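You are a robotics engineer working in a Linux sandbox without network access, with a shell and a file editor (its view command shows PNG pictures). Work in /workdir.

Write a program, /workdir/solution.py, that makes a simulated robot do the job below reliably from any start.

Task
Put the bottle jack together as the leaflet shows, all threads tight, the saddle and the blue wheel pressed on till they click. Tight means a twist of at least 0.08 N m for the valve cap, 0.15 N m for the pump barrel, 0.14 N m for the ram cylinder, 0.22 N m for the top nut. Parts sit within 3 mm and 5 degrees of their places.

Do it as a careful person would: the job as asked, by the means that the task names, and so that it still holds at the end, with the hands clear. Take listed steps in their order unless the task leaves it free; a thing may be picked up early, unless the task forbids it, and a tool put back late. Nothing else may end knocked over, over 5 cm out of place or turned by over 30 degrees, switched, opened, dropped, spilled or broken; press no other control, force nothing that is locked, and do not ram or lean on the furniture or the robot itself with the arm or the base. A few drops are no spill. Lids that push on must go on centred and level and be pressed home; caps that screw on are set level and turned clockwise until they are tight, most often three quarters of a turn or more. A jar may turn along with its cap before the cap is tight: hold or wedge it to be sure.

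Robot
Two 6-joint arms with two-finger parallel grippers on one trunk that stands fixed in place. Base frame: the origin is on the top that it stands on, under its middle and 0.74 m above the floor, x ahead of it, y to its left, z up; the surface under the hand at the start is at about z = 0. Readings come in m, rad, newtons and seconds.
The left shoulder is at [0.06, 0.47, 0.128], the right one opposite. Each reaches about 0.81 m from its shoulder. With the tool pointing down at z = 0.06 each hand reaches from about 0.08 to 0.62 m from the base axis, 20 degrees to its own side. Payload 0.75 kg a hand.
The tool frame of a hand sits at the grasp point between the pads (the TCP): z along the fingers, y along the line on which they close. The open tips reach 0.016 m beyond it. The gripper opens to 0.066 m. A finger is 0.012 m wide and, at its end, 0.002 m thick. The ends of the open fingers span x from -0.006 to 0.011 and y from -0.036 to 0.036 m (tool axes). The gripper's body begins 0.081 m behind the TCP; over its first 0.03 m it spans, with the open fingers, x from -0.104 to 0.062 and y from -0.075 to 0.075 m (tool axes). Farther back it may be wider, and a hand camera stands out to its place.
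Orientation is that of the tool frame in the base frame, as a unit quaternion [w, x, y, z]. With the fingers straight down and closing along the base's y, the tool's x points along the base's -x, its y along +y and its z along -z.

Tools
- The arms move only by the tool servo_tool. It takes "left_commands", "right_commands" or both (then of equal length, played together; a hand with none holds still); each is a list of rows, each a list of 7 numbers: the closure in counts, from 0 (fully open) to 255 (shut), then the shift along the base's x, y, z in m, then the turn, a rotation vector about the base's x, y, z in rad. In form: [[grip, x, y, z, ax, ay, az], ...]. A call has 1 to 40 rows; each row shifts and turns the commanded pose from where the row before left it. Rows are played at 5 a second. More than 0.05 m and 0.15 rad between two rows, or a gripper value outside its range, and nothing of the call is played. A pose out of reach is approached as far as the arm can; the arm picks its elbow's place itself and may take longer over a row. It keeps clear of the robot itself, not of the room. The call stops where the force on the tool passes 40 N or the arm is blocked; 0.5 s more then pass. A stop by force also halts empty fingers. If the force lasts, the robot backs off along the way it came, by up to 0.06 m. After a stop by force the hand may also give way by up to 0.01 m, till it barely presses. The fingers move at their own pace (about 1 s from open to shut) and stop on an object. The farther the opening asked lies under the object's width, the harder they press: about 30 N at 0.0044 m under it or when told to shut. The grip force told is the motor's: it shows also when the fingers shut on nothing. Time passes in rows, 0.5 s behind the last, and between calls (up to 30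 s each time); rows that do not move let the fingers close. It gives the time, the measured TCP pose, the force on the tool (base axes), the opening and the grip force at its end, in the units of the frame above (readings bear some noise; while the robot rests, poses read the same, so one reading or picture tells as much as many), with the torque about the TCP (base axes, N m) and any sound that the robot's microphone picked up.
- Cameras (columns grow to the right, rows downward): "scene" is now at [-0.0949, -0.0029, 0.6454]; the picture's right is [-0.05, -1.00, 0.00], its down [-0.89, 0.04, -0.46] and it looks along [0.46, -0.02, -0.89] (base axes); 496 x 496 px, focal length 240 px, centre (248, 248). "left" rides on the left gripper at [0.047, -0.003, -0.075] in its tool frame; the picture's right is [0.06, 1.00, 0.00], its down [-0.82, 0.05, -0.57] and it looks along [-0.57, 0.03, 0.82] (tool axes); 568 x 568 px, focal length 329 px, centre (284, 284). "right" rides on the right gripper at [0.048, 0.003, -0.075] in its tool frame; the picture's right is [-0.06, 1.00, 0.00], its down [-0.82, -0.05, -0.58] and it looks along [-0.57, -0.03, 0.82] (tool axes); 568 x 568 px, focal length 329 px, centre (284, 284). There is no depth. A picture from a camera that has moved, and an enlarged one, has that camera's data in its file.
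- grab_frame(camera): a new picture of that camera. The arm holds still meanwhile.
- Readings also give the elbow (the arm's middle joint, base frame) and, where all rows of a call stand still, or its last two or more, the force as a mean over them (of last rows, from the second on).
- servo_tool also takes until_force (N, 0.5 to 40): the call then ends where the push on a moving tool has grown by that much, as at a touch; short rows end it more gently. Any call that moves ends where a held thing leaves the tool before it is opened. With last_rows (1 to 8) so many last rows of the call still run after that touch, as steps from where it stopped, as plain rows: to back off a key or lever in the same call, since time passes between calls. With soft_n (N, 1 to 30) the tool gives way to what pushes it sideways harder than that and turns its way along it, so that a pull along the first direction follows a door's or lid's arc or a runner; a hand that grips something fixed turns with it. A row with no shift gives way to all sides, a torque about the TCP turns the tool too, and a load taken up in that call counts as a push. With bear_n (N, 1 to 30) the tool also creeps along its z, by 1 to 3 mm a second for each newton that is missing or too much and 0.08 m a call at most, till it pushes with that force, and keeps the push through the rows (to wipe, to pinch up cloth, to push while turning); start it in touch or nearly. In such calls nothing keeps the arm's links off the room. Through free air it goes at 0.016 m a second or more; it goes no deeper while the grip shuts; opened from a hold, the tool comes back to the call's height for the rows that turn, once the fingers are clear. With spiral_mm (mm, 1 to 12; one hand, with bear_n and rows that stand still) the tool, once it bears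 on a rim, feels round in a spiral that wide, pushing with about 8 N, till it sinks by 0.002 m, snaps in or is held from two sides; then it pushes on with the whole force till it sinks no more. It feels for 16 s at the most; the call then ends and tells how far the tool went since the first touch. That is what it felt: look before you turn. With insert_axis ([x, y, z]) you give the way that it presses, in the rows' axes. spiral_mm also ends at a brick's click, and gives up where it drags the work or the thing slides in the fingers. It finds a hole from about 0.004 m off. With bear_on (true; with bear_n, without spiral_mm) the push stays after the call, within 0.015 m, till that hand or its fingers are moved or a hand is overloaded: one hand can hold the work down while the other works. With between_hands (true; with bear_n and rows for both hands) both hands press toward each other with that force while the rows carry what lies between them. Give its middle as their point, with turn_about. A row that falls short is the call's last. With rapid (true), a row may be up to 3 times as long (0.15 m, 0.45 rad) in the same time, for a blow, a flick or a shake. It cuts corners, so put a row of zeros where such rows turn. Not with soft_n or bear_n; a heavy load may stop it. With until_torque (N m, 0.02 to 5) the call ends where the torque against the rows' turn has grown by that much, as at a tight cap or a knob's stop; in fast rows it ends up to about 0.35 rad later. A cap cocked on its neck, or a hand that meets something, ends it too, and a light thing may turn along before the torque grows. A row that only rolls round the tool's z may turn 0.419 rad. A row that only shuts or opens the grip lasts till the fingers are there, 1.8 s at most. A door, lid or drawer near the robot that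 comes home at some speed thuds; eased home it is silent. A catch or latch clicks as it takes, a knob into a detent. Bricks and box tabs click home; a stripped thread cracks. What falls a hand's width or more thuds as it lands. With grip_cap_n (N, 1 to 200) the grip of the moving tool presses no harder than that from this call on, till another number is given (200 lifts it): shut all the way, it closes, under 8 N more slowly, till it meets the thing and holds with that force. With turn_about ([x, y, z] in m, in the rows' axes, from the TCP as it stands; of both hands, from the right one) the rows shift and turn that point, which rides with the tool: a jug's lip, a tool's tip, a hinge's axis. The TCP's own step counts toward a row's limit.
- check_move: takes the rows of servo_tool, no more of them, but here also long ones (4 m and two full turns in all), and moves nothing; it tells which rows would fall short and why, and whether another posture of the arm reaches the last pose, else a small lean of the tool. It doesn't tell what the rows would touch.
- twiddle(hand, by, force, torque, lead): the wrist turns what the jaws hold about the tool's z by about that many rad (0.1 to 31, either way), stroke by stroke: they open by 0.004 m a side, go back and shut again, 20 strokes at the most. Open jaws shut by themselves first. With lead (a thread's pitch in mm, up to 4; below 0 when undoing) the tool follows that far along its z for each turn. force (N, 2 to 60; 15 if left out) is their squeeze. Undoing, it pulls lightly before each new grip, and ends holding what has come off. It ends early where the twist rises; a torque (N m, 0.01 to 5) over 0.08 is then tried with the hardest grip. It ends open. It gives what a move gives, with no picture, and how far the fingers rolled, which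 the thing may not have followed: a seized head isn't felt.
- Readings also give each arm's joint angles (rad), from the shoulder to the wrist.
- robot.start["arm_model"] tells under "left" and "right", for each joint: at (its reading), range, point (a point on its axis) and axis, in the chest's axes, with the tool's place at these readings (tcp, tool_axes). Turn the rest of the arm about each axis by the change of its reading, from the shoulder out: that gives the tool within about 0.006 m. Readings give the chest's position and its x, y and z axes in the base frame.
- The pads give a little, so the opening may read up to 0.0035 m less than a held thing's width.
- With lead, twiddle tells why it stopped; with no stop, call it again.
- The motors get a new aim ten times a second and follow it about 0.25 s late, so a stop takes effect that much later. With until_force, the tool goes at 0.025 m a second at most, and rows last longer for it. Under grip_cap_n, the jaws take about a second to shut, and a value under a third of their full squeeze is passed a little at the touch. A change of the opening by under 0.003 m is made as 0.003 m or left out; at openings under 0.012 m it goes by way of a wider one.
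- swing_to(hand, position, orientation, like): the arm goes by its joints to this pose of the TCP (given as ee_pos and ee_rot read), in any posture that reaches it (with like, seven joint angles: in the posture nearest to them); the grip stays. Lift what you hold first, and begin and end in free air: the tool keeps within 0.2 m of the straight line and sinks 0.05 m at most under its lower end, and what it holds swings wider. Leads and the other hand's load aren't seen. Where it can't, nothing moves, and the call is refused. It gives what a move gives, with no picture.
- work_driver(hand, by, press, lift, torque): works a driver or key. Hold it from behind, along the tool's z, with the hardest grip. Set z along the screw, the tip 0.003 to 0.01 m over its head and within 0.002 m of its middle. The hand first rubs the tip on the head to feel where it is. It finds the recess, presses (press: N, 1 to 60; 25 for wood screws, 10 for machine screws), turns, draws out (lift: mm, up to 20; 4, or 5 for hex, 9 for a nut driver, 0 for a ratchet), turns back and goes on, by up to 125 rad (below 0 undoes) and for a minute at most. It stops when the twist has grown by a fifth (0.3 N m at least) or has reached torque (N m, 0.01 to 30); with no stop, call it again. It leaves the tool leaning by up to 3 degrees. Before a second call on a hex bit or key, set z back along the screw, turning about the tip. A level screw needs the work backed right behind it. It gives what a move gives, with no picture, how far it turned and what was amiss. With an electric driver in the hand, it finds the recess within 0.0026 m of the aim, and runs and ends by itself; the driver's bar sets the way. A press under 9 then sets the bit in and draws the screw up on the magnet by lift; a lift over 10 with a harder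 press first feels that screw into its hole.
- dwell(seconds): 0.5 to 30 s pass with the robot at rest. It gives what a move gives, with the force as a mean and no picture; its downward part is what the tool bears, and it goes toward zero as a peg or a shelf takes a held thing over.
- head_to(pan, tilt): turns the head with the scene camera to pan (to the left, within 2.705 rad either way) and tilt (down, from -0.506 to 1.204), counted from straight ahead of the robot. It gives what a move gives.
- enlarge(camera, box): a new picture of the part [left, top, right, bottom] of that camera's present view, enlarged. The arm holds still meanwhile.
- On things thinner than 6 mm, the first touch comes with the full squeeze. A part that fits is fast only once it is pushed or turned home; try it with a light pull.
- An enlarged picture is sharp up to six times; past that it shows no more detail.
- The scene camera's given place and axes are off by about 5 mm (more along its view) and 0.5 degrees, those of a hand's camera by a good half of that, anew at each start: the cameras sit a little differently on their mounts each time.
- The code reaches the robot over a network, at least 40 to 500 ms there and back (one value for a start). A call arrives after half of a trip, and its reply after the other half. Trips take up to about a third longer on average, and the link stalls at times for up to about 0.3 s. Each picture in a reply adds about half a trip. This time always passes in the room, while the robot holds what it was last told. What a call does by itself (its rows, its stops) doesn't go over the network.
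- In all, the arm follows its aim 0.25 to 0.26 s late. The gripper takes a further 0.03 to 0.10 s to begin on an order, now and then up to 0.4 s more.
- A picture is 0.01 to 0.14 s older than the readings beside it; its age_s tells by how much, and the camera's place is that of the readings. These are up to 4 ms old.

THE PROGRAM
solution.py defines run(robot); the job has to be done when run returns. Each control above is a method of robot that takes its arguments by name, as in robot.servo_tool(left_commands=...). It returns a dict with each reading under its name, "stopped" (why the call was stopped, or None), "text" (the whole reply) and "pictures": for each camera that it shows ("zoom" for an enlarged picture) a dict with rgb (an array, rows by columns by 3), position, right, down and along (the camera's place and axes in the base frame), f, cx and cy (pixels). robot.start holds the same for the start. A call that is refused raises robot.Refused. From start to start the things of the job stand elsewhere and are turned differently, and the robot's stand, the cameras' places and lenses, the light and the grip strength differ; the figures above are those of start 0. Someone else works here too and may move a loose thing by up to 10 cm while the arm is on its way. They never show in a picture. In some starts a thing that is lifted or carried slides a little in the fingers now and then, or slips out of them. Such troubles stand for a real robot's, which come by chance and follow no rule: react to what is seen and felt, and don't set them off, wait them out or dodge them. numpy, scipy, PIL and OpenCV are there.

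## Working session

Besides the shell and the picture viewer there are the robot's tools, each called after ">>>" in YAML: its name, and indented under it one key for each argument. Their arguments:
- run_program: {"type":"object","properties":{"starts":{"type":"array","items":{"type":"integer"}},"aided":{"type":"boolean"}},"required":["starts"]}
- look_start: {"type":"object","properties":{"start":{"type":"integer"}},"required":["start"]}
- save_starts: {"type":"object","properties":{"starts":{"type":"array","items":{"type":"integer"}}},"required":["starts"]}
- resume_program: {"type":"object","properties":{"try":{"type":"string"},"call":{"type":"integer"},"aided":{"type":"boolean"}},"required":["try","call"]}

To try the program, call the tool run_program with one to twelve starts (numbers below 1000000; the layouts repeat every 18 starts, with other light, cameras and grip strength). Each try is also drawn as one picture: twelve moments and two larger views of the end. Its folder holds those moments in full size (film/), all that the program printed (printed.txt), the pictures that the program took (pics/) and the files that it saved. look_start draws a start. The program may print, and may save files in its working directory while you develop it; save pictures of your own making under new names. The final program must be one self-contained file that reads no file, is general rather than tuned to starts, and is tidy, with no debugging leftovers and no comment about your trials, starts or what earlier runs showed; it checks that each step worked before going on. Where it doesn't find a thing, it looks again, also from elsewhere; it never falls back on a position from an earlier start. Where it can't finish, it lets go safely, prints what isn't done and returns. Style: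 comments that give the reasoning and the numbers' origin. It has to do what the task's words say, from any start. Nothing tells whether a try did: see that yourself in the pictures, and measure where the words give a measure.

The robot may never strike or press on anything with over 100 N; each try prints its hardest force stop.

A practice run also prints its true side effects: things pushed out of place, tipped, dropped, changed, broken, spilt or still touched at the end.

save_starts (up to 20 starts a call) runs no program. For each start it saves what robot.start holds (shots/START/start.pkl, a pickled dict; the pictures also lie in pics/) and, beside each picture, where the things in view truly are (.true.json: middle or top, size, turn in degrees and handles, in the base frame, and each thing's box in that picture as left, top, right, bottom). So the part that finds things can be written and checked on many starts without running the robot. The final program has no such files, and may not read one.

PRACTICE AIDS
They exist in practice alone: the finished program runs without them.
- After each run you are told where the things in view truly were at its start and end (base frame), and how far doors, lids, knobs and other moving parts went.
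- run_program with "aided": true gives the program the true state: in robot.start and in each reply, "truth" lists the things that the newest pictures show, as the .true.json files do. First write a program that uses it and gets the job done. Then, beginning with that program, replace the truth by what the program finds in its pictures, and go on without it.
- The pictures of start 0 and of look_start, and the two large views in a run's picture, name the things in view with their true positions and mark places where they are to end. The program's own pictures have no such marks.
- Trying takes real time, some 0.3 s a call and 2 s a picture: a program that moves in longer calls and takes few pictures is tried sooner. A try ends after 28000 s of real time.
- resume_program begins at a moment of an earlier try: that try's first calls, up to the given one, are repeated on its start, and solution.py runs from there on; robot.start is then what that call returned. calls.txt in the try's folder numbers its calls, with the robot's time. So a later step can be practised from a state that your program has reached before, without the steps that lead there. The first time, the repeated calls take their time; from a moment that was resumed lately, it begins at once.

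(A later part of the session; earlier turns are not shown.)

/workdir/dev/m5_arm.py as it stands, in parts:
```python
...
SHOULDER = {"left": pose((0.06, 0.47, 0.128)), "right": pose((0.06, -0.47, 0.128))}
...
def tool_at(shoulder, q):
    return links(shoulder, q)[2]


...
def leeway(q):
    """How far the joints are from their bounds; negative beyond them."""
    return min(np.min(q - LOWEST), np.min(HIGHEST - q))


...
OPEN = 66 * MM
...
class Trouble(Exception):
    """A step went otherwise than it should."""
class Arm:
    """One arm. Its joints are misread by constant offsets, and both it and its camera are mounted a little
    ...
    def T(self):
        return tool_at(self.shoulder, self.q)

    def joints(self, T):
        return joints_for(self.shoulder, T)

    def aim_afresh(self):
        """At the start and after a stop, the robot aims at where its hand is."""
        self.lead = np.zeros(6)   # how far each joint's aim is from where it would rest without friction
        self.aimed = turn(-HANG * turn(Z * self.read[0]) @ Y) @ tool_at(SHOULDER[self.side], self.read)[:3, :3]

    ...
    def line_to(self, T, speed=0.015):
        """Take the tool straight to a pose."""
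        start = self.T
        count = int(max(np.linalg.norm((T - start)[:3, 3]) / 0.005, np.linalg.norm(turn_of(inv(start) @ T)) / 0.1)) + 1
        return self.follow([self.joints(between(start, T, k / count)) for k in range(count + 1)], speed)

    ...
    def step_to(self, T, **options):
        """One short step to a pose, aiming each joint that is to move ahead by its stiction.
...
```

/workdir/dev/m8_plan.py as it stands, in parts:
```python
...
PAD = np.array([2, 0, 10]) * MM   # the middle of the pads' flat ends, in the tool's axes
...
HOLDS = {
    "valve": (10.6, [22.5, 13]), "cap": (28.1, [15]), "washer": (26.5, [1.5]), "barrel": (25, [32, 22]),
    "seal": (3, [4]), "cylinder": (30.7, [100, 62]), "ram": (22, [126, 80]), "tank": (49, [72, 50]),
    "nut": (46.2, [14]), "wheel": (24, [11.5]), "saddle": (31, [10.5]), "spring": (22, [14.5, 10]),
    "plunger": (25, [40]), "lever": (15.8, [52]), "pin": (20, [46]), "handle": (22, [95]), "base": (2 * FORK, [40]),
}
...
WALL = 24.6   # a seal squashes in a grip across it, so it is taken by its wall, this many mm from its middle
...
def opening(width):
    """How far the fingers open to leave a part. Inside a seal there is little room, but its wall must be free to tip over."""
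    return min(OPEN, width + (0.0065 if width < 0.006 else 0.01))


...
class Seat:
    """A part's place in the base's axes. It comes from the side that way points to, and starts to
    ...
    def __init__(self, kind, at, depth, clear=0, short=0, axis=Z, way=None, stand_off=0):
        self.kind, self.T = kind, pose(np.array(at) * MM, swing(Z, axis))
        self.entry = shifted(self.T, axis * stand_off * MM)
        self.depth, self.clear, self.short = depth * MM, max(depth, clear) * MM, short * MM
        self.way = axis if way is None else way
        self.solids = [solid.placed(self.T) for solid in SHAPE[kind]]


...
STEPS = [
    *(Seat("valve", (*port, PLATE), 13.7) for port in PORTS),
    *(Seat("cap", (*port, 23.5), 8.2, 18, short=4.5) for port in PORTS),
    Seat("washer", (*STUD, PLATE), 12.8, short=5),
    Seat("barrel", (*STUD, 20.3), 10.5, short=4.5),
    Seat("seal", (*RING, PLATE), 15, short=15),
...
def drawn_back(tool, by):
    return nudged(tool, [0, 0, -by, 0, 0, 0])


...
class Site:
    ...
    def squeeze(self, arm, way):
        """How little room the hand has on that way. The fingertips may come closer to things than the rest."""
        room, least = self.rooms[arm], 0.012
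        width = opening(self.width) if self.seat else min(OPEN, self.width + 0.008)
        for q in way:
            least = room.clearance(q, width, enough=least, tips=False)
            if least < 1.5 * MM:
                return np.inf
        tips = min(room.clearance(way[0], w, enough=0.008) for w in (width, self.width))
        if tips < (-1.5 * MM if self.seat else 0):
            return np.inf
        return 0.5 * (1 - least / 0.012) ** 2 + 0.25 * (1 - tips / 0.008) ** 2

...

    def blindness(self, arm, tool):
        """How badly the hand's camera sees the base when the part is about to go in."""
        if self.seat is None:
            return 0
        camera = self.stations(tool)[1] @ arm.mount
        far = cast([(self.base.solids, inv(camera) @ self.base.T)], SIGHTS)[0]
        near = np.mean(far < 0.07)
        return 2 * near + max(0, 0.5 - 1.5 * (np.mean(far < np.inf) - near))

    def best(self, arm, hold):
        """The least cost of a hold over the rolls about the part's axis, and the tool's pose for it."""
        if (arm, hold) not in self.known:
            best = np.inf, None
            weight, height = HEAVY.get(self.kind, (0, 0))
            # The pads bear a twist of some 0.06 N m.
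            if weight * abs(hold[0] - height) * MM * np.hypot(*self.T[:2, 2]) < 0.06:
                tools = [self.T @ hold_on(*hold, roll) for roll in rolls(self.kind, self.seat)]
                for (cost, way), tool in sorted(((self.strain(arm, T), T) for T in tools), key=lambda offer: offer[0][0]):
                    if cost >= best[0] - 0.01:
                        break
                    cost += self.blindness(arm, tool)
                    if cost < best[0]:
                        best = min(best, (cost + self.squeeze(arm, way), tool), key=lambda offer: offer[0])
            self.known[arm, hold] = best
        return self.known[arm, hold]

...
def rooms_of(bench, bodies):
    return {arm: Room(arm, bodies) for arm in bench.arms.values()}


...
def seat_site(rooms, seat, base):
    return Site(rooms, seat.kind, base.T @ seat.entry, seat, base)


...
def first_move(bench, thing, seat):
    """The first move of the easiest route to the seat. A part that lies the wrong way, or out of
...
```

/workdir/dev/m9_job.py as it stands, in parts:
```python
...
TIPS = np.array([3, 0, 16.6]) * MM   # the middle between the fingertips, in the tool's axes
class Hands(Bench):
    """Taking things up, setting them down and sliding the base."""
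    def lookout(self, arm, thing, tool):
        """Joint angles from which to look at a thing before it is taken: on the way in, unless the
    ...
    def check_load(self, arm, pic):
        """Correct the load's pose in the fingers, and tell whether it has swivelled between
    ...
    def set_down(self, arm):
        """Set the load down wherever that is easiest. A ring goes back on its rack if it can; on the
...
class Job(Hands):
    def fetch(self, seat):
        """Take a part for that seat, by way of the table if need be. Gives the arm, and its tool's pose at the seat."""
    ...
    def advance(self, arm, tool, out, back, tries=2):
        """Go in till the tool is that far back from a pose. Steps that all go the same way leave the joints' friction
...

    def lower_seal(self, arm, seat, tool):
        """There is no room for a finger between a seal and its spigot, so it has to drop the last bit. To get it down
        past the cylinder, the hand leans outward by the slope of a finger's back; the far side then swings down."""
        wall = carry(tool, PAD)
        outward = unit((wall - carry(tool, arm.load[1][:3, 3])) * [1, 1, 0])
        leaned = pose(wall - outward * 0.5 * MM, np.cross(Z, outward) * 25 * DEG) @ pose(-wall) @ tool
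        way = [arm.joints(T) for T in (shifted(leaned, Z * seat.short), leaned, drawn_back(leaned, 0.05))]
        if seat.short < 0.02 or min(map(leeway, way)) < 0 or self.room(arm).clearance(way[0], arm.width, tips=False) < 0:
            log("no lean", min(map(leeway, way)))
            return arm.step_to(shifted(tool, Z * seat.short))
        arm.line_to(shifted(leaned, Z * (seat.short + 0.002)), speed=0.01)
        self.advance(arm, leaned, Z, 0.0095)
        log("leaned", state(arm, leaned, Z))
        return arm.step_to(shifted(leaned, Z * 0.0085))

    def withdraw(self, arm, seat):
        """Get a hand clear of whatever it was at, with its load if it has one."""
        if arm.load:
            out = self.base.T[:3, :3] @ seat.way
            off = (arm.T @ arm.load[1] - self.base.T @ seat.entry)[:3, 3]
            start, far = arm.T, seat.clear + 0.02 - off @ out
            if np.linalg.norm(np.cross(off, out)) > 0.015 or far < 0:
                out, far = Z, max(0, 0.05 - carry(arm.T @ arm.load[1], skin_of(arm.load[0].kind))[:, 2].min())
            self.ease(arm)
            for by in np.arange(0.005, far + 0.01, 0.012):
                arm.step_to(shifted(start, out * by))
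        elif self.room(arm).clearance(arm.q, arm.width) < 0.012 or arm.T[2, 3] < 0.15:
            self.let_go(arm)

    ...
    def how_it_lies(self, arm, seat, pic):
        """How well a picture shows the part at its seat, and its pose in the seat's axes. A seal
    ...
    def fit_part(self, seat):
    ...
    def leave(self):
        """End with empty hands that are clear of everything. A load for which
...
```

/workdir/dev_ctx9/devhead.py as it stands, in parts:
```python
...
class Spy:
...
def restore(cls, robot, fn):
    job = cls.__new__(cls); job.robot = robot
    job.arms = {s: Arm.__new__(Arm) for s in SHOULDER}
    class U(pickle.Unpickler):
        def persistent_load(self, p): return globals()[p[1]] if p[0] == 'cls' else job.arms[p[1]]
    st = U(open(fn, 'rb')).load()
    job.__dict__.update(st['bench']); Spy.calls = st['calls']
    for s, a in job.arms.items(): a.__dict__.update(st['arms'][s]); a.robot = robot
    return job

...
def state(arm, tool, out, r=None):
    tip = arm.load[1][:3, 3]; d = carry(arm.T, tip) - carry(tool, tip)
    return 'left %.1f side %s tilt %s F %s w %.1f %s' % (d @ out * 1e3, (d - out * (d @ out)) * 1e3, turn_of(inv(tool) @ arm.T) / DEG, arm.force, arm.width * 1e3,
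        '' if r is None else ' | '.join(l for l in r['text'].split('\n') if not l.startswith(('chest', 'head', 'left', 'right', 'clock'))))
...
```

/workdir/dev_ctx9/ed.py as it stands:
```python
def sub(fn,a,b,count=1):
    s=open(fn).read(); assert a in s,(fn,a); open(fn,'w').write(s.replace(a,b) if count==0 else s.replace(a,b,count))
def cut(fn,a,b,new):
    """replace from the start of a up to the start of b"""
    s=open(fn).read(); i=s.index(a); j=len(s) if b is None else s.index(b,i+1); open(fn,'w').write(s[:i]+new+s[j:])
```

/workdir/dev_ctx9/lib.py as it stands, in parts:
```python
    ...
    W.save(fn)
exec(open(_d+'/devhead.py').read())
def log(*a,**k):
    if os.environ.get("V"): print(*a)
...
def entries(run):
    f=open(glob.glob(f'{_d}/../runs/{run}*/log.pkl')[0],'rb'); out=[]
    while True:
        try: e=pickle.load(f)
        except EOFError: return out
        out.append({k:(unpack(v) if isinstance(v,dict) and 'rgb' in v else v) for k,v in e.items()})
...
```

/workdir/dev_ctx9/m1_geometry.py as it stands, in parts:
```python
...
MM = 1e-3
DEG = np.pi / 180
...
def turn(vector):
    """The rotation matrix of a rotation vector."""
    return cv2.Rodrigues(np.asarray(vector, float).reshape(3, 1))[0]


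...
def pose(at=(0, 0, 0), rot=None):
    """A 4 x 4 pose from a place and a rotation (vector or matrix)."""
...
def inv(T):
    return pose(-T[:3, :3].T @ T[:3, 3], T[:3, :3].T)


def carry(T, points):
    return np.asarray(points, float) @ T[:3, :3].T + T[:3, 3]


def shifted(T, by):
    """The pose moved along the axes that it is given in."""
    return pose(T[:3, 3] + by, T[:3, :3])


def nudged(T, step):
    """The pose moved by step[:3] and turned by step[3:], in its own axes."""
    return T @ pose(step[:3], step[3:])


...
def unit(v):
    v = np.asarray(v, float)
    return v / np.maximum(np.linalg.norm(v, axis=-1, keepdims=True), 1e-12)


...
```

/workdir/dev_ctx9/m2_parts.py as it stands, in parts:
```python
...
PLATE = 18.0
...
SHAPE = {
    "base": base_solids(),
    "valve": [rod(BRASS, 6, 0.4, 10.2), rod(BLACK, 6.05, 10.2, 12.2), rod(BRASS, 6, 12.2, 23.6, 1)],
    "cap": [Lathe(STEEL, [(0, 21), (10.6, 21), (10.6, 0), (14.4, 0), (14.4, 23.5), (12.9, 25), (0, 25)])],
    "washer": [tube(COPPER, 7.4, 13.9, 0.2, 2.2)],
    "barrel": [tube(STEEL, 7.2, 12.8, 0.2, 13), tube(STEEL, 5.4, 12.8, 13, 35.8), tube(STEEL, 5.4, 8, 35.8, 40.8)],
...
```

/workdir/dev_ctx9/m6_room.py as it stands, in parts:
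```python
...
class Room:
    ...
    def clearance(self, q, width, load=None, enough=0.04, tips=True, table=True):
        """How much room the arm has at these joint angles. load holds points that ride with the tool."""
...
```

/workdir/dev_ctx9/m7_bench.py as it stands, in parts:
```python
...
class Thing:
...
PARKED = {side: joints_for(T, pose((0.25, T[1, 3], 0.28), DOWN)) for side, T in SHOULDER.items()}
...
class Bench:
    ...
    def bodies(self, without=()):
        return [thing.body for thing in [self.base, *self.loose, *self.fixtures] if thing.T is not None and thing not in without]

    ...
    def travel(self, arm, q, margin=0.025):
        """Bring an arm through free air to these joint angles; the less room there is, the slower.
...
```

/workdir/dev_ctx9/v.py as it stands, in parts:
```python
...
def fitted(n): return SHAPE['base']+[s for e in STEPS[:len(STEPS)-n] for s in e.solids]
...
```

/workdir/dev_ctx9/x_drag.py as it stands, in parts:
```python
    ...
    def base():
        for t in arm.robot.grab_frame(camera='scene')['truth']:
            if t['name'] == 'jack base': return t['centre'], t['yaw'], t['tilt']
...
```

```bash
cd /workdir/dev; export OMP_NUM_THREADS=1; cat > /tmp/t.py <<'EOF'
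from lib import *
class R: pass
for run in ('54','55','58','60','62','63','70'):
  for st in ('5','9'):
    job=restore(Job,R,'/workdir/runs/043_start%s/state_%s.pkl'%(run,st))
    for a in job.arms.values(): a.read=PARKED[a.side]-a.offsets
    seat=job.to_fit[0]
    things=[t for t in job.loose if t.kind=='seal']
    if not things: print('none'); continue
    thing=min(things,key=lambda t:np.linalg.norm(t.centre-job.base.centre))
    mv=first_move(job,thing,seat); arm=mv.arm; tool=mv.leave
    held=inv(mv.take)@mv.start.T
    wall = carry(tool, PAD)
    outward = unit((wall - carry(tool, held[:3, 3])) * [1, 1, 0])
    leaned = pose(wall - outward * 0.5 * MM, np.cross(Z, outward) * 25 * DEG) @ pose(-wall) @ tool
    way = [arm.joints(T) for T in (shifted(leaned, Z * seat.short), leaned, drawn_back(leaned, 0.05))]
    room=job.room(arm,[thing])
    low=arm.joints(shifted(leaned,Z*0.0085))
    print(run,st,'cost %.2f'%mv.cost,arm.side,np.round(mv.hold,2),'out(base)',(job.base.T[:3,:3].T@outward).round(1),'lee',[round(leeway(q),2) for q in way],'clr',[round(1e3*room.clearance(q,w,tips=t),1) for q,w,t in ((way[0],.003,False),(low,.003,True),(low,.0095,True))])
    # centre / tamp room
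    site = seat_site(rooms_of(job, job.bodies()), Seat(seat.kind, seat.T[:3, 3] / MM, 20), job.base); site.width=0.056
    cost, tool, arm = min(((*site.best(arm, (10, 0, 0)), arm) for arm in job.arms.values()), key=lambda o:o[0])
    tool = shifted(tool, carry(job.base.T, seat.T[:3, 3]) - carry(tool, TIPS)); room=job.room(arm); tips=carry(tool,TIPS)
    low=Z*(0.002 if tips[2]<0.05 else -0.006)
    print('    rolls',[round(1e3*room.clearance(arm.joints(pose(tips + low, Z * r) @ pose(-tips) @ tool), OPEN, enough=3*MM),1) for r in np.arange(-90, 91, 15) * DEG])
    print('    tamp',[(s,round(1e3*room.clearance(arm.joints(shifted(nudged(tool,[s*MM,0,0,0,0,0]),Z*.004)),(2*np.sqrt(WALL**2-s**2)-1)*MM,enough=3*MM,tips=False),1)) for s in (17,13.6,10.2,0,-10.2,-13.6,-17)])
EOF
python3 - < /tmp/t.py
```

```text
54 5 cost 0.52 left [ 4.   0.  24.6] out(base) [0. 1. 0.] lee [np.float64(0.36), np.float64(0.35), np.float64(0.29)] clr [np.float64(6.6), np.float64(-2.7), np.float64(-2.6)]
    rolls [np.float64(-12.2), np.float64(-12.2), np.float64(-12.3), np.float64(-8.3), np.float64(-4.5), np.float64(2.0), np.float64(2.0), np.float64(2.0), np.float64(-4.5), np.float64(-8.3), np.float64(-12.3), np.float64(-12.2), np.float64(-12.2)]
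    tamp [(17, np.float64(-1.7)), (13.6, np.float64(1.0)), (10.2, 3.0), (0, 3.0), (-10.2, 3.0), (-13.6, 3.0), (-17, 3.0)]
54 9 cost 0.83 left [  4.    -0.26 -24.6 ] out(base) [0.9 0.5 0. ] lee [np.float64(0.67), np.float64(0.57), np.float64(0.7)] clr [np.float64(10.5), np.float64(2.3), np.float64(-0.6)]
    rolls [3.0, 3.0, 3.0, 3.0, 3.0, 3.0, 3.0, 3.0, 3.0, 3.0, 3.0, 3.0, 3.0]
    tamp [(17, 3.0), (13.6, 3.0), (10.2, 3.0), (0, 3.0), (-10.2, 3.0), (-13.6, 3.0), (-17, 3.0)]
55 5 cost 0.66 left [ 4.   0.  24.6] out(base) [0.3 1.  0. ] lee [np.float64(-0.2), np.float64(-0.22), np.float64(-0.2)] clr [np.float64(-1.9), np.float64(-2.7), np.float64(-2.6)]
    rolls [np.float64(-12.2), np.float64(-12.2), np.float64(-12.3), np.float64(-8.3), np.float64(-4.5), np.float64(2.0), np.float64(2.0), np.float64(2.0), np.float64(-4.5), np.float64(-8.3), np.float64(-12.3), np.float64(-12.2), np.float64(-12.2)]
    tamp [(17, np.float64(-1.7)), (13.6, np.float64(1.0)), (10.2, 3.0), (0, 3.0), (-10.2, 3.0), (-13.6, 3.0), (-17, 3.0)]
55 9 cost 0.98 left [ 4.   -0.26 24.6 ] out(base) [ 1.  -0.3  0. ] lee [np.float64(0.51), np.float64(0.4), np.float64(0.51)] clr [np.float64(10.5), np.float64(2.3), np.float64(-0.6)]
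    rolls [3.0, 3.0, 3.0, 3.0, 3.0, 3.0, 3.0, 3.0, 3.0, 3.0, 3.0, 3.0, 3.0]
    tamp [(17, 3.0), (13.6, 3.0), (10.2, 3.0), (0, 3.0), (-10.2, 3.0), (-13.6, 3.0), (-17, 3.0)]
58 5 cost 0.52 left [ 4.   0.  24.6] out(base) [0. 1. 0.] lee [np.float64(0.36), np.float64(0.35), np.float64(0.3)] clr [np.float64(6.6), np.float64(-2.7), np.float64(-2.6)]
    rolls [np.float64(-12.2), np.float64(-12.2), np.float64(-12.3), np.float64(-8.3), np.float64(-4.5), np.float64(2.0), np.float64(2.0), np.float64(2.0), np.float64(-4.5), np.float64(-8.3), np.float64(-12.3), np.float64(-12.2), np.float64(-12.2)]
    tamp [(17, np.float64(-1.7)), (13.6, np.float64(1.0)), (10.2, 3.0), (0, 3.0), (-10.2, 3.0), (-13.6, 3.0), (-17, 3.0)]
58 9 cost 0.85 left [ 4.   -0.26 24.6 ] out(base) [-0.7  0.7  0. ] lee [np.float64(0.77), np.float64(0.68), np.float64(0.81)] clr [np.float64(10.5), np.float64(2.3), np.float64(-0.6)]
    rolls [3.0, 3.0, 3.0, 3.0, 3.0, 3.0, 3.0, 3.0, 3.0, 3.0, 3.0, 3.0, 3.0]
    tamp [(17, 3.0), (13.6, 3.0), (10.2, 3.0), (0, 3.0), (-10.2, 3.0), (-13.6, 3.0), (-17, 3.0)]
60 5 cost 0.51 left [  4.    0.  -24.6] out(base) [ 0. -1.  0.] lee [np.float64(0.49), np.float64(0.47), np.float64(0.44)] clr [np.float64(6.6), np.float64(-2.7), np.float64(-2.6)]
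    rolls [np.float64(-12.2), np.float64(-12.2), np.float64(-12.3), np.float64(-8.3), np.float64(-4.5), np.float64(2.0), np.float64(2.0), np.float64(2.0), np.float64(-4.5), np.float64(-8.3), np.float64(-12.3), np.float64(-12.2), np.float64(-12.2)]
    tamp [(17, np.float64(-1.7)), (13.6, np.float64(1.0)), (10.2, 3.0), (0, 3.0), (-10.2, 3.0), (-13.6, 3.0), (-17, 3.0)]
60 9 cost 0.86 left [ 4.   -0.26 24.6 ] out(base) [ 0.7 -0.7  0. ] lee [np.float64(0.79), np.float64(0.7), np.float64(0.84)] clr [np.float64(10.5), np.float64(2.3), np.float64(-0.6)]
    rolls [3.0, 3.0, 3.0, 3.0, 3.0, 3.0, 3.0, 3.0, 3.0, 3.0, 3.0, 3.0, 3.0]
    tamp [(17, 3.0), (13.6, 3.0), (10.2, 3.0), (0, 3.0), (-10.2, 3.0), (-13.6, 3.0), (-17, 3.0)]
62 5 cost 0.46 left [ 4.   0.  24.6] out(base) [-0.  1.  0.] lee [np.float64(0.49), np.float64(0.44), np.float64(0.56)] clr [np.float64(6.6), np.float64(-2.7), np.float64(-2.6)]
    rolls [np.float64(-12.2), np.float64(-12.2), np.float64(-12.3), np.float64(-8.3), np.float64(-4.5), np.float64(2.0), np.float64(2.0), np.float64(2.0), np.float64(-4.5), np.float64(-8.3), np.float64(-12.3), np.float64(-12.2), np.float64(-12.2)]
    tamp [(17, np.float64(-1.7)), (13.6, np.float64(1.0)), (10.2, 3.0), (0, 3.0), (-10.2, 3.0), (-13.6, 3.0), (-17, 3.0)]
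62 9 cost 0.84 left [ 4.   -0.26 24.6 ] out(base) [0.5 0.9 0. ] lee [np.float64(0.74), np.float64(0.67), np.float64(0.75)] clr [np.float64(10.5), np.float64(2.3), np.float64(-0.6)]
    rolls [3.0, 3.0, 3.0, 3.0, 3.0, 3.0, 3.0, 3.0, 3.0, 3.0, 3.0, 3.0, 3.0]
    tamp [(17, 3.0), (13.6, 3.0), (10.2, 3.0), (0, 3.0), (-10.2, 3.0), (-13.6, 3.0), (-17, 3.0)]
63 5 cost 0.53 left [  4.    0.  -24.6] out(base) [ 0. -1.  0.] lee [np.float64(0.32), np.float64(0.3), np.float64(0.2)] clr [np.float64(6.6), np.float64(-2.7), np.float64(-2.6)]
    rolls [np.float64(-12.2), np.float64(-12.2), np.float64(-12.3), np.float64(-8.3), np.float64(-4.5), np.float64(2.0), np.float64(2.0), np.float64(2.0), np.float64(-4.5), np.float64(-8.3), np.float64(-12.3), np.float64(-12.2), np.float64(-12.2)]
    tamp [(17, np.float64(-1.7)), (13.6, np.float64(1.0)), (10.2, 3.0), (0, 3.0), (-10.2, 3.0), (-13.6, 3.0), (-17, 3.0)]
63 9 cost 0.89 left [  4.    -0.26 -24.6 ] out(base) [-0.7 -0.7  0. ] lee [np.float64(0.87), np.float64(0.82), np.float64(0.83)] clr [np.float64(-7.4), np.float64(-7.4), np.float64(-7.4)]
    rolls [3.0, 3.0, 3.0, 3.0, 3.0, 3.0, 3.0, 3.0, 3.0, 3.0, 3.0, 3.0, 3.0]
    tamp [(17, 3.0), (13.6, 3.0), (10.2, 3.0), (0, 3.0), (-10.2, 3.0), (-13.6, 3.0), (-17, 3.0)]
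70 5 cost 0.49 left [  4.    0.  -24.6] out(base) [-0. -1.  0.] lee [np.float64(0.14), np.float64(0.16), np.float64(-0.4)] clr [np.float64(6.6), np.float64(-2.7), np.float64(-2.6)]
    rolls [np.float64(-12.2), np.float64(-12.2), np.float64(-12.3), np.float64(-8.3), np.float64(-4.5), np.float64(2.0), np.float64(2.0), np.float64(2.0), np.float64(-4.5), np.float64(-8.3), np.float64(-12.3), np.float64(-12.2), np.float64(-12.2)]
    tamp [(17, np.float64(-1.7)), (13.6, np.float64(1.0)), (10.2, 3.0), (0, 3.0), (-10.2, 3.0), (-13.6, 3.0), (-17, 3.0)]
70 9 cost 0.82 left [  4.    -0.26 -24.6 ] out(base) [-1.  0.  0.] lee [np.float64(0.89), np.float64(0.8), np.float64(0.84)] clr [np.float64(-13.5), np.float64(-13.5), np.float64(-13.5)]
    rolls [3.0, 3.0, 3.0, 3.0, 3.0, 3.0, 3.0, 3.0, 3.0, 3.0, 3.0, 3.0, 3.0]
    tamp [(17, 3.0), (13.6, 3.0), (10.2, 3.0), (0, 3.0), (-10.2, 3.0), (-13.6, 3.0), (-17, 3.0)]
```

```bash
cd /workdir/dev; cat > /tmp/e3.py <<'EOF'
from ed import sub, cut
f='m9_job.py'
cut(f,'''    def lower_seal(self''','''    def withdraw(self''','''    def lower_seal(self, arm, seat, tool):
        """There is no room for a finger between a seal and its spigot, so it has to drop the last bit."""
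        leaned = seat_site({arm: self.room(arm)}, seat, self.base).leaned(arm, tool)
        if leaned is None:
            log("no lean")
            return arm.step_to(shifted(tool, Z * seat.short))
        arm.line_to(shifted(leaned, Z * (seat.short + 0.002)), speed=0.01)
        self.advance(arm, leaned, Z, 0.0095)
        log("leaned", state(arm, leaned, Z))
        return arm.step_to(shifted(leaned, Z * 0.0085))

''')
f='m8_plan.py'
sub(f,'''    def blindness(self''','''    def leaned(self, arm, tool):
        """To get a seal down past the cylinder, the hand leans outward about the wall that it holds, by the slope
        of a finger's back. Gives that pose, or None if there is no need of it or the arm can't take it."""
        if self.seat is None or self.kind != "seal" or self.seat.short < 0.02:
            return None
        wall = carry(tool, PAD)
        outward = unit((wall - self.T[:3, 3]) * [1, 1, 0])
        leaned = pose(wall - outward * 0.5 * MM, np.cross(Z, outward) * 25 * DEG) @ pose(-wall) @ tool
        way = [arm.joints(T) for T in (shifted(leaned, Z * self.seat.short), leaned, drawn_back(leaned, 0.05))]
        if min(map(leeway, way)) > 0 and self.rooms[arm].clearance(way[0], self.width, enough=MM, tips=False) > 0:
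            return leaned
        return None

    def blindness(self''')
sub(f,'''                    cost += self.blindness(arm, tool)
''','''                    cost += self.blindness(arm, tool)
                    if self.seat and self.kind == "seal" and self.seat.short > 0.02 and self.leaned(arm, tool) is None:
                        cost += 0.4
''')
sub(f,'''Gives that pose, or None if there is no need of it or the arm can't take it."""
        if self.seat is None or self.kind != "seal" or self.seat.short < 0.02:
            return None
''','''Gives that pose, or None if the arm can't take it."""
''')
sub(f,'''if self.seat and self.kind == "seal" and self.seat.short > 0.02 and self.leaned''','''if self.seat and self.seat.high_seal and self.leaned''')
sub(f,'''        self.way = axis if way is None else way
''','''        self.way = axis if way is None else way
        self.high_seal = kind == "seal" and at[2] > PLATE
''')
sub('m9_job.py','''self.base).leaned(arm, tool)
''','''self.base).leaned(arm, tool) if seat.high_seal else None
''')
sub('devhead.py',"    job.__dict__.update(st['bench']); Spy.calls = st['calls']\n","    job.__dict__.update(st['bench']); Spy.calls = st['calls']\n    job.to_fit = list(STEPS[len(STEPS) - len(job.to_fit):])\n")
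EOF
python3 - < /tmp/e3.py;  export OMP_NUM_THREADS=1; cat > /tmp/t.py <<'EOF'
from lib import *
class R: pass
for run in ('54','55','58','60','62','63','70'):
    st='9'
    job=restore(Job,R,'/workdir/runs/043_start%s/state_%s.pkl'%(run,st))
    for a in job.arms.values(): a.read=PARKED[a.side]-a.offsets
    seat=job.to_fit[0]
    things=[t for t in job.loose if t.kind=='seal']
    thing=min(things,key=lambda t:np.linalg.norm(t.centre-job.base.centre))
    t=time.time()
    mv=first_move(job,thing,seat); arm=mv.arm; tool=mv.leave
    print(run,'cost %.2f'%mv.cost,arm.side,np.round(mv.hold,2),seat_site({arm:job.room(arm,[thing])},seat,job.base).leaned(arm,tool) is not None,round(time.time()-t,1))
    print('   lean0', min(mv.start.best(arm,h)[0]+mv.goal.best(arm,h)[0] for h in ((4,0.0,WALL),(4,0.0,-WALL))))
EOF
python3 - < /tmp/t.py
```

```text
54 cost 0.83 left [  4.    -0.26 -24.6 ] True 2.8
   lean0 inf
55 cost 0.98 left [ 4.   -0.26 24.6 ] True 2.2
   lean0 inf
58 cost 0.85 left [ 4.   -0.26 24.6 ] True 2.7
   lean0 inf
60 cost 0.86 left [ 4.   -0.26 24.6 ] True 3.2
   lean0 inf
62 cost 0.84 left [ 4.   -0.26 24.6 ] True 3.1
   lean0 inf
63 cost 0.90 left [ 4.   -0.26 24.6 ] True 2.5
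   lean0 inf
70 cost 0.83 left [  4.    -0.26 -24.6 ] True 2.5
   lean0 inf
```

```bash
cd /workdir; grep -h "plan seal" runs/043*/log.txt | cut -c1-170 | sed 's/np.float64//g'
```

```text
[908] plan seal 0.519 left tilts [0, 0] to [214.7   26.84  18.  ] cam [-1.  0.] hold (4, 0.0, 24.6)
[1306] plan seal 0.539 left tilts [0, 0] to [213.35  27.13 109.  ] cam [ 0.26 -0.97] hold (4, 0.0, -24.6)
[1686] plan seal 0.685 left tilts [0, 0] to [188.18 -52.2   18.  ] cam [-0.97  0.26] hold (4, 0.0, 24.6)
[2308] plan seal 0.763 left tilts [0, 0] to [183.39 -47.16 109.  ] cam [0. 1.] hold (4, 0.0, 24.6)
[792] plan seal 0.506 left tilts [0, 0] to [331.31  91.56  18.  ] cam [-0.97 -0.26] hold (4, 0.0, 24.6)
[1235] plan seal 0.537 left tilts [0, 0] to [327.03  95.97 109.  ] cam [-0.71 -0.71] hold (4, 0.0, 24.6)
[1533] plan seal 0.506 left tilts [0, 0] to [314.4  114.73  18.  ] cam [-1. -0.] hold (4, 0.0, -24.6)
[1961] plan seal 0.543 left tilts [0, 0] to [306.25 116.72 109.  ] cam [0.5  0.87] hold (4, 0.0, 24.6)
[1380] plan seal 0.461 left tilts [0, 0] to [205.71 192.22  18.  ] cam [-1.  0.] hold (4, 0.0, 24.6)
[1725] plan seal 0.551 left tilts [0, 0] to [205.31 194.47 109.  ] cam [-0.71  0.71] hold (4, 0.0, 24.6)
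[810] plan seal 0.532 left tilts [0, 0] to [190.91  31.76  18.  ] cam [-1.  0.] hold (4, 0.0, -24.6)
[814] plan seal 0.483 left tilts [0, 0] to [190.91  31.76  18.  ] cam [-1.  0.] hold (4, 0.0, -24.6)
[1226] plan seal 0.607 left tilts [0, 0] to [190.02  34.89 109.  ] cam [0.26 0.97] hold (4, 0.0, -24.6)
[890] plan seal 0.489 left tilts [0, 0] to [194.9  27.7  18. ] cam [-1.  0.] hold (4, 0.0, -24.6)
[1345] plan seal 0.534 left tilts [0, 0] to [183.22  36.07 109.  ] cam [0. 1.] hold (4, 0.0, 24.6)
```

```bash
cd /workdir/dev; cat > /tmp/e3.py <<'EOF'
from ed import sub, cut
f='m8_plan.py'
sub(f,'''        width = opening(self.width) if self.seat else min(OPEN, self.width + 0.008)
''','''        width = opening(self.width) if self.seat else min(OPEN, self.width + 0.008)
        if self.seat and self.seat.high_seal:
            width = 2 * self.width   # the fingers open only once the hand leans
''')
EOF
python3 - < /tmp/e3.py;  export OMP_NUM_THREADS=1; python3 - < /tmp/t.py; cat x_common.py | head -20; python3 -m pyflakes m9_job.py 2>/dev/null | grep -v "undefined name" | head
```

```text
54 cost 0.49 left [  4.    0.  -24.6] True 2.5
   lean0 0.4894617258480203
55 cost 0.71 left [ 4.   0.  24.6] True 2.1
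   lean0 0.7135438951191245
58 cost 0.49 left [ 4.   0.  24.6] True 2.4
   lean0 0.4879907743468793
60 cost 0.49 left [ 4.   0.  24.6] True 2.8
   lean0 0.49348865459404895
62 cost 0.50 left [ 4.   0.  24.6] True 2.6
   lean0 0.5013051957396772
63 cost 0.57 left [  4.    0.  -24.6] True 2.2
   lean0 0.5653354280382373
70 cost 0.48 left [ 4.   0.  24.6] True 2.1
   lean0 0.48420476222065767
```

```bash
cd /workdir/dev; export OMP_NUM_THREADS=1; cat > t_fake.py <<'EOF'
"""Control-flow smoke test with a kinematic stand-in robot; vision is skipped."""
from lib import *
import traceback
class Fake:
    class Refused(Exception): pass
    def __init__(self,job):
        self.job=job; self.n=0; self.rows=0
        self.T={s:tool_at(SHOULDER[s],a.read) for s,a in job.arms.items()}; self.w={s:a.width for s,a in job.arms.items()}
        self.floor=0; self.turn=0
    def servo_tool(self,**k):
        self.n+=1; stopped=None
        for s in self.T:
            rows=k.get(s+'_commands',[])
            assert len(rows)<=40
            for r in rows:
                m=3 if k.get('rapid') else 1
                assert np.linalg.norm(r[1:4])<=0.05*m and np.linalg.norm(r[4:])<=0.15*m,r
                assert 0<=r[0]<=255
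                self.T[s]=pose(self.T[s][:3,3]+r[1:4],turn(r[4:])@self.T[s][:3,:3]); self.rows+=1
                self.w[s]=0.066*(1-r[0]/255) if r[0]<255 else HOLDS[self.kind()][0]*MM
            if rows and 'bear_n' in k and self.job.to_fit and self.job.arms[s].load:
                a=self.job.arms[s]; seat=self.job.to_fit[0]; out=self.job.base.T[:3,:3]@seat.way
                off=(a.T@a.load[1]-self.job.base.T@seat.entry)[:3,3]
                if np.linalg.norm(np.cross(off,out))<0.005: self.T[s]=shifted(self.T[s],-out*max(0,off@out-seat.short))
            if rows and 'until_torque' in k:
                self.turn+=1
                if self.turn>3:
                    stopped='stopped by torque'
                    for r in rows[::-1]: self.T[s]=pose(self.T[s][:3,3]-r[1:4],turn(r[4:]).T@self.T[s][:3,:3])
            elif 'bear_n' in k: self.turn=0
        out=dict(clock=self.rows*0.2+self.n*0.7,stopped=stopped,text='heard: snap' if k.get('bear_n',0)>15 else '')
        for s,T in self.T.items():
            x,y,z,w=Rotation.from_matrix(T[:3,:3]).as_quat()
            out.update({s+'_ee_pos':T[:3,3],s+'_ee_rot':[w,x,y,z],s+'_width':self.w[s],s+'_force':[0,0,0],s+'_moment':np.zeros(3)})
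        return out
    def kind(self): return self.cur
def setup(state):
    job=restore(Job,None,'/workdir/runs/'+state)
    for a in job.arms.values(): a.read=PARKED[a.side]-a.offsets; a.aim_afresh(); a.load=None
    r=Fake(job); job.robot=r
    for a in job.arms.values(): a.robot=r
    return job,r
Arm.look=lambda self:None
Hands.check_load=lambda self,arm,pic:False
Hands.check_base=lambda self,arm,pic,earlier=None:self.base.T
def refind(self,arm,thing,tool):
    self.robot.cur=thing.kind; self.travel(arm,self.lookout(arm,thing,tool))
Hands.refind=refind
LIES=[]
Job.look_at=lambda self,seat,arm,enough:(LIES.pop(0) if LIES and seat.kind=='seal' else np.eye(4))
H=[]
_p=Hands.press
def press(self,arm,tool,force,done=lambda:False):
    arm.step_to(shifted(tool,Z*0.004)); return H.pop(0) if H else 0.004
Hands.press=press
def save(*a): pass
if __name__=='__main__':
    job,r=setup(sys.argv[1])
    while job.to_fit:
        seat=job.to_fit[0]; t=time.time(); n=r.n
        if seat.kind=='seal': LIES[:]=[pose((0.004,0.002,0)),pose((0,0,0.003))]; H[:]=[0.009]
        job.fit_part(seat); print(seat.kind,r.n-n,round(time.time()-t,1),flush=True)
    job.leave()
    job,r=setup(sys.argv[1])
    for kind in ('washer','seal','ram'):
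        seat=next(s for s in STEPS if s.kind==kind)
        arm,tool=job.fetch(seat); job.set_down(arm); print('set down',kind,job.loose[-1].T[:3,3])
    arm,tool=job.fetch(STEPS[4]); job.set_down=lambda arm:(_ for _ in ()).throw(Trouble('x')); job.leave(); print('left',arm.load)
EOF
python3 t_fake.py 043_start54/state_placed.pkl
```

```text
pin 67 7.8Traceback (most recent call last):
  File "/workdir/dev/t_fake.py", line 62, in <module>
    job.fit_part(seat); print(seat.kind,r.n-n,round(time.time()-t,1),flush=True)
    ~~~~~~~~~~~~^^^^^^
  File "/workdir/dev/m9_job.py", line 640, in fit_part
    arm, tool = self.insert(seat)
                ~~~~~~~~~~~^^^^^^
  File "/workdir/dev/m9_job.py", line 441, in insert
    short = self.push_in(arm, seat, tool)
  File "/workdir/dev/m9_job.py", line 395, in push_in
    raise Trouble("the %s does not go in" % seat.kind)
lib.Trouble: the handle does not go in
```

```bash
cd /workdir/dev; export OMP_NUM_THREADS=1; cat > /tmp/t.py <<'EOF'
from lib import *
from v import fitted
os.environ['V']='1'
def log(*a,**k): print('   ',*[(round(x,2) if isinstance(x,float) else x) for x in a])
for run,lo,hi in (('043_start55',1686,2400),('043_start70',890,1500),('043_start67',500,560),('043_start58',1235,2100)):
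    job=restore(Job,None,'/workdir/runs/%s/state_3.pkl'%run); n=0
    for e in entries(run):
        if not lo<=e['call']<=hi or 'pic' not in e or 'mount' not in e: continue
        arm=job.arms['left']; arm.mount=e['mount']; arm.width=e['width']; t=time.time()
        if e['text'].startswith('load') and e['kind'] in ('tank','washer','wheel','seal'):
            arm.load=Thing(e['kind'],None),e['held']; arm.hold=(1,np.arctan2(e['held'][0,2],-e['held'][2,2]),0)
            print(run,e['call'],job.check_load(arm,e['pic']),round(time.time()-t,1))
        if e['text'].startswith('seated seal') and n<2:
            n+=1; arm.load=None; job.base.fitted=fitted(e['n'])[len(SHAPE['base']):]; job.base.T=e['pic'].T@e['base']; job.loose=[]
            job.how_it_lies(arm,STEPS[len(STEPS)-e['n']],e['pic']); print(run,e['call'],round(time.time()-t,1))
EOF
python3 - < /tmp/t.py 2>&1 | sed 's/np.float64//g; s/array//g; s/  */ /g' | cut -c1-170
```

```text
load seal 4.6 ((0.32), ([ 0.96, 0.23, 0.21, -0.01, 0.01, 0.07])) ((0.76), ([ 1.56, 0.74, 1.76, 0.06, -2.42, 0.05]))
043_start55 1703 False 0.3
load seal 4.6 ((0.69), ([-0.07, -0. , 0.16, -0.01, -0.02, -0.01])) ((0.72), ([-0.13, -0.09, 0.41, 0.07, -0.52, -0.01]))
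043_start55 1710 False 0.0
base 0.5841982916699383 [ 0.01 0.01 -0.02 0.01 -0. 0. ]
seated seal 0.3101578385514277 0.6031027045868739 [ 1.23 -0.03 3.13] 10.20605756049491
043_start55 1760 0.5
base 0.577697736970133 [ 0. 0.01 -0.01 0.01 -0. 0. ]
seated seal 0.3375935280306388 0.6260261882529696 [0.99 0.16 3.04] 10.827555802067458
043_start55 1796 0.5
load tank 50.8 ((0.43), ([-0.9 , 0.29, 0.36, -0.01, -0.52, 0.01])) ((0.53), ([-1.35, 0.41, 3.5 , 0.5 , 0.26, -0.28]))
043_start55 2114 False 0.7
load tank 50.8 ((0.57), ([-0. , 0.03, 0.02, -0.02, 0.04, 0.01])) ((0.57), ([-0.01, 0.03, 0.03, -0.03, 0.05, 0.01]))
043_start55 2119 False 0.7
load tank 50.4 ((0.28), ([ 0.58, -0.1 , 0.09, 0.02, 0.23, -0.01])) ((0.57), ([-0.46, -0.03, 0.4 , -0.47, 4.44, 0.28]))
043_start55 2164 False 0.7
load tank 49.3 ((0.43), ([-1.51, -0.11, 1.52, 0.02, -0.52, -0.01])) ((0.56), ([-2.42, 0.26, 2.89, 0.46, 0.99, -0.27]))
043_start55 2191 False 0.7
load tank 49.3 ((0.57), ([-0.02, 0.02, 0. , -0.01, 0.03, 0. ])) ((0.57), ([-0.02, 0.02, 0.01, -0.02, 0.04, 0.01]))
043_start55 2195 False 0.7
load tank 49.0 ((0.23), ([ 0.08, -0.01, -0.01, -0.19, 0.05, 0.11])) ((0.46), ([ 3.6 , 0.12, 4.91, -0.27, -0.26, 0.14]))
043_start55 2241 False 0.6
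load tank 49.0 ((0.23), ([ 0.08, 0.37, 0.09, -0.12, 0.01, 0.07])) ((0.57), ([ 1.93, 0.5 , 7.74, -0.03, 2.44, 0.03]))
043_start55 2276 False 0.6
load tank 49.0 ((0.55), ([-0.04, 0.01, 0.15, 0.02, 0.08, -0.02])) ((0.55), ([-0.06, 0.02, 0.2 , 0.04, 0.13, -0.03]))
043_start55 2279 False 0.6
load seal 3.8 ((0.34), ([ 1.1 , 0.01, 0.09, 0.02, -0.04, 0.09])) ((0.77), ([ 1.71, 0.7 , 2.94, 0.54, -1.86, 0.08]))
043_start55 2327 False 0.3
load seal 3.8 ((0.71), ([ 0.04, 0.02, -0. , 0.03, -0. , 0. ])) ((0.73), ([ 0.08, 0.05, 0.13, 0.25, -0.46, 0.02]))
043_start55 2332 False 0.0
load seal 3.4 ((0.24), ([ 0.5 , -0.08, 0.23, 0.02, 0.01, -0.04])) ((0.68), ([ 2.4 , -0.25, 0.59, -0.21, -1.3 , -0.12]))
043_start70 905 False 0.3
load seal 3.4 ((0.66), ([ 0.16, 0.03, -0.06, -0.02, 0.01, -0.01])) ((0.67), ([ 0.17, -0.02, -0.03, -0.15, 0.19, -0.01]))
043_start70 913 False 0.0
base 0.6416397584336201 [ 0.01 0. -0.04 0.01 -0.03 0.01]
seated seal 0.18159038878944456 0.36164086553567376 [ 1.93 -4.05 2.23] 13.491959617130599
043_start70 968 0.5
base 0.5628997680463235 [ 0.01 0. -0. 0.01 -0.02 -0.01]
seated seal 0.2503321831581136 0.4002479701917246 [ 3.8 -1.1 1.68] 14.676955269643273
043_start70 971 0.4
load tank 49.0 ((0.45), ([-0.5 , -0.26, 0.33, 0.11, 0.6 , -0.03])) ((0.51), ([-0.85, -0.26, 2.37, 0.06, 1.17, -0.01]))
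043_start70 1312 False 0.7
load tank 49.0 ((0.46), ([-0.11, 0.01, 0.42, -0.03, 0.18, 0.01])) ((0.52), ([-0.34, -0. , 1.76, -0.08, 0.55, 0.02]))
043_start70 1317 False 0.7
load seal 3.1 ((0.25), ([ 0.13, -0. , -0.12, 0.02, -0.03, 0.01])) ((0.72), ([ 2.62, 0.01, 1.88, 0.4 , -1.73, 0.13]))
043_start70 1359 False 0.2
load seal 3.1 ((0.71), ([-0.07, -0.03, 0.11, 0.02, -0.02, -0.01])) ((0.7), ([-0.08, -0.06, 0.33, 0.21, -0.38, -0. ]))
043_start70 1366 False 0.0
load washer 26.700000000000003 ((0.64), ([-0.38, 0.23, 0.04, -0. , 0.02, -0. ])) ((0.65), ([-0.52, 0.25, 0.26, -0.02, 1.16, -0.01]))
043_start67 513 False 0.0
load washer 26.700000000000003 ((0.69), ([-0.12, 0.02, 0.06, -0.01, 0.01, -0. ])) ((0.66), ([-0.23, 0.02, 0.31, -0.05, 1.2 , -0.02]))
043_start67 520 False 0.0
load washer 26.0 ((0.52), ([-0.08, -0.2 , 0.04, 0. , 0. , 0. ])) ((0.7), ([ -1.11, -0.12, 2.74, -0.01, -25.24, 0. ]))
043_start67 544 True 0.2
load washer 26.0 ((0.67), ([ 0.11, 0.06, 0.52, -0. , -0.01, 0. ])) ((0.65), ([-0.38, 0.11, 1.24, 0.02, 0.92, 0.02]))
043_start67 548 False 0.0
load seal 4.7 ((0.35), ([-0.15, 0.07, -0.03, -0. , 0.03, -0.01])) ((0.76), ([ 2.72, -0.53, -0.39, 0.31, -0.27, 0.12]))
043_start58 1250 False 0.2
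load seal 4.7 ((0.73), ([-0.06, -0.02, -0. , 0.02, -0.03, -0.01])) ((0.75), ([-0.06, -0.04, 0.04, 0.08, -0.45, -0.01]))
043_start58 1255 False 0.0
base 0.581383780052916 [ 0. -0.01 -0. -0.01 -0. 0. ]
seated seal 0.2981566538371898 0.6303986711104483 [-0.13 4.6 1.91] 14.097317808553138
043_start58 1314 0.8
base 0.6008870979234402 [ 0. 0.01 0. 0.01 -0. -0. ]
seated seal 0.37879810708274125 0.6752571039825463 [0.34 4.57 2.78] 13.972352459806464
043_start58 1317 0.8
load wheel 23.8 ((0.47), ([ 0.06, -0.09, 0.18, 0. , 0.01, -0. ])) ((0.59), ([ 0.06, -0.26, 1.2 , -0.1 , -3.97, 0.03]))
043_start58 1460 False 0.2
load wheel 23.8 ((0.6), ([-0.02, -0.22, -0.18, 0. , 0.02, -0. ])) ((0.67), ([ 0.07, -0.24, -0.67, -0. , 2.56, -0. ]))
043_start58 1468 False 0.2
load wheel 23.8 ((0.39), ([-0.57, -0.03, -0.36, -0.02, -0.03, -0. ])) ((0.56), ([-0.3 , 0.09, -0.38, -0.22, -6.54, -0.01]))
043_start58 1500 True 0.2
load wheel 23.8 ((0.61), ([ 0.06, 0.03, -0.02, -0.01, 0.04, -0. ])) ((0.6), ([ 0.06, 0.03, -0.08, -0.1 , 0.13, -0.02]))
043_start58 1504 False 0.0
load wheel 23.8 ((0.55), ([-0.07, 0.08, 0.08, -0.02, -0.01, -0. ])) ((0.56), ([-0.5 , -0.08, 0.86, -0.2 , 1.28, -0.04]))
043_start58 1531 False 0.2
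load wheel 23.8 ((0.55), ([ 0.14, -0.13, 0.16, -0. , 0.02, 0. ])) ((0.58), ([ 0.51, -0.27, 0.66, 0.05, -6.53, -0.01]))
043_start58 1560 False 0.2
load wheel 23.8 ((0.53), ([-0.15, 0.03, 0.07, 0.01, 0.01, -0. ])) ((0.58), ([-0.34, 0.03, 0.48, 0.06, 0.01, -0.02]))
043_start58 1566 False 0.2
```

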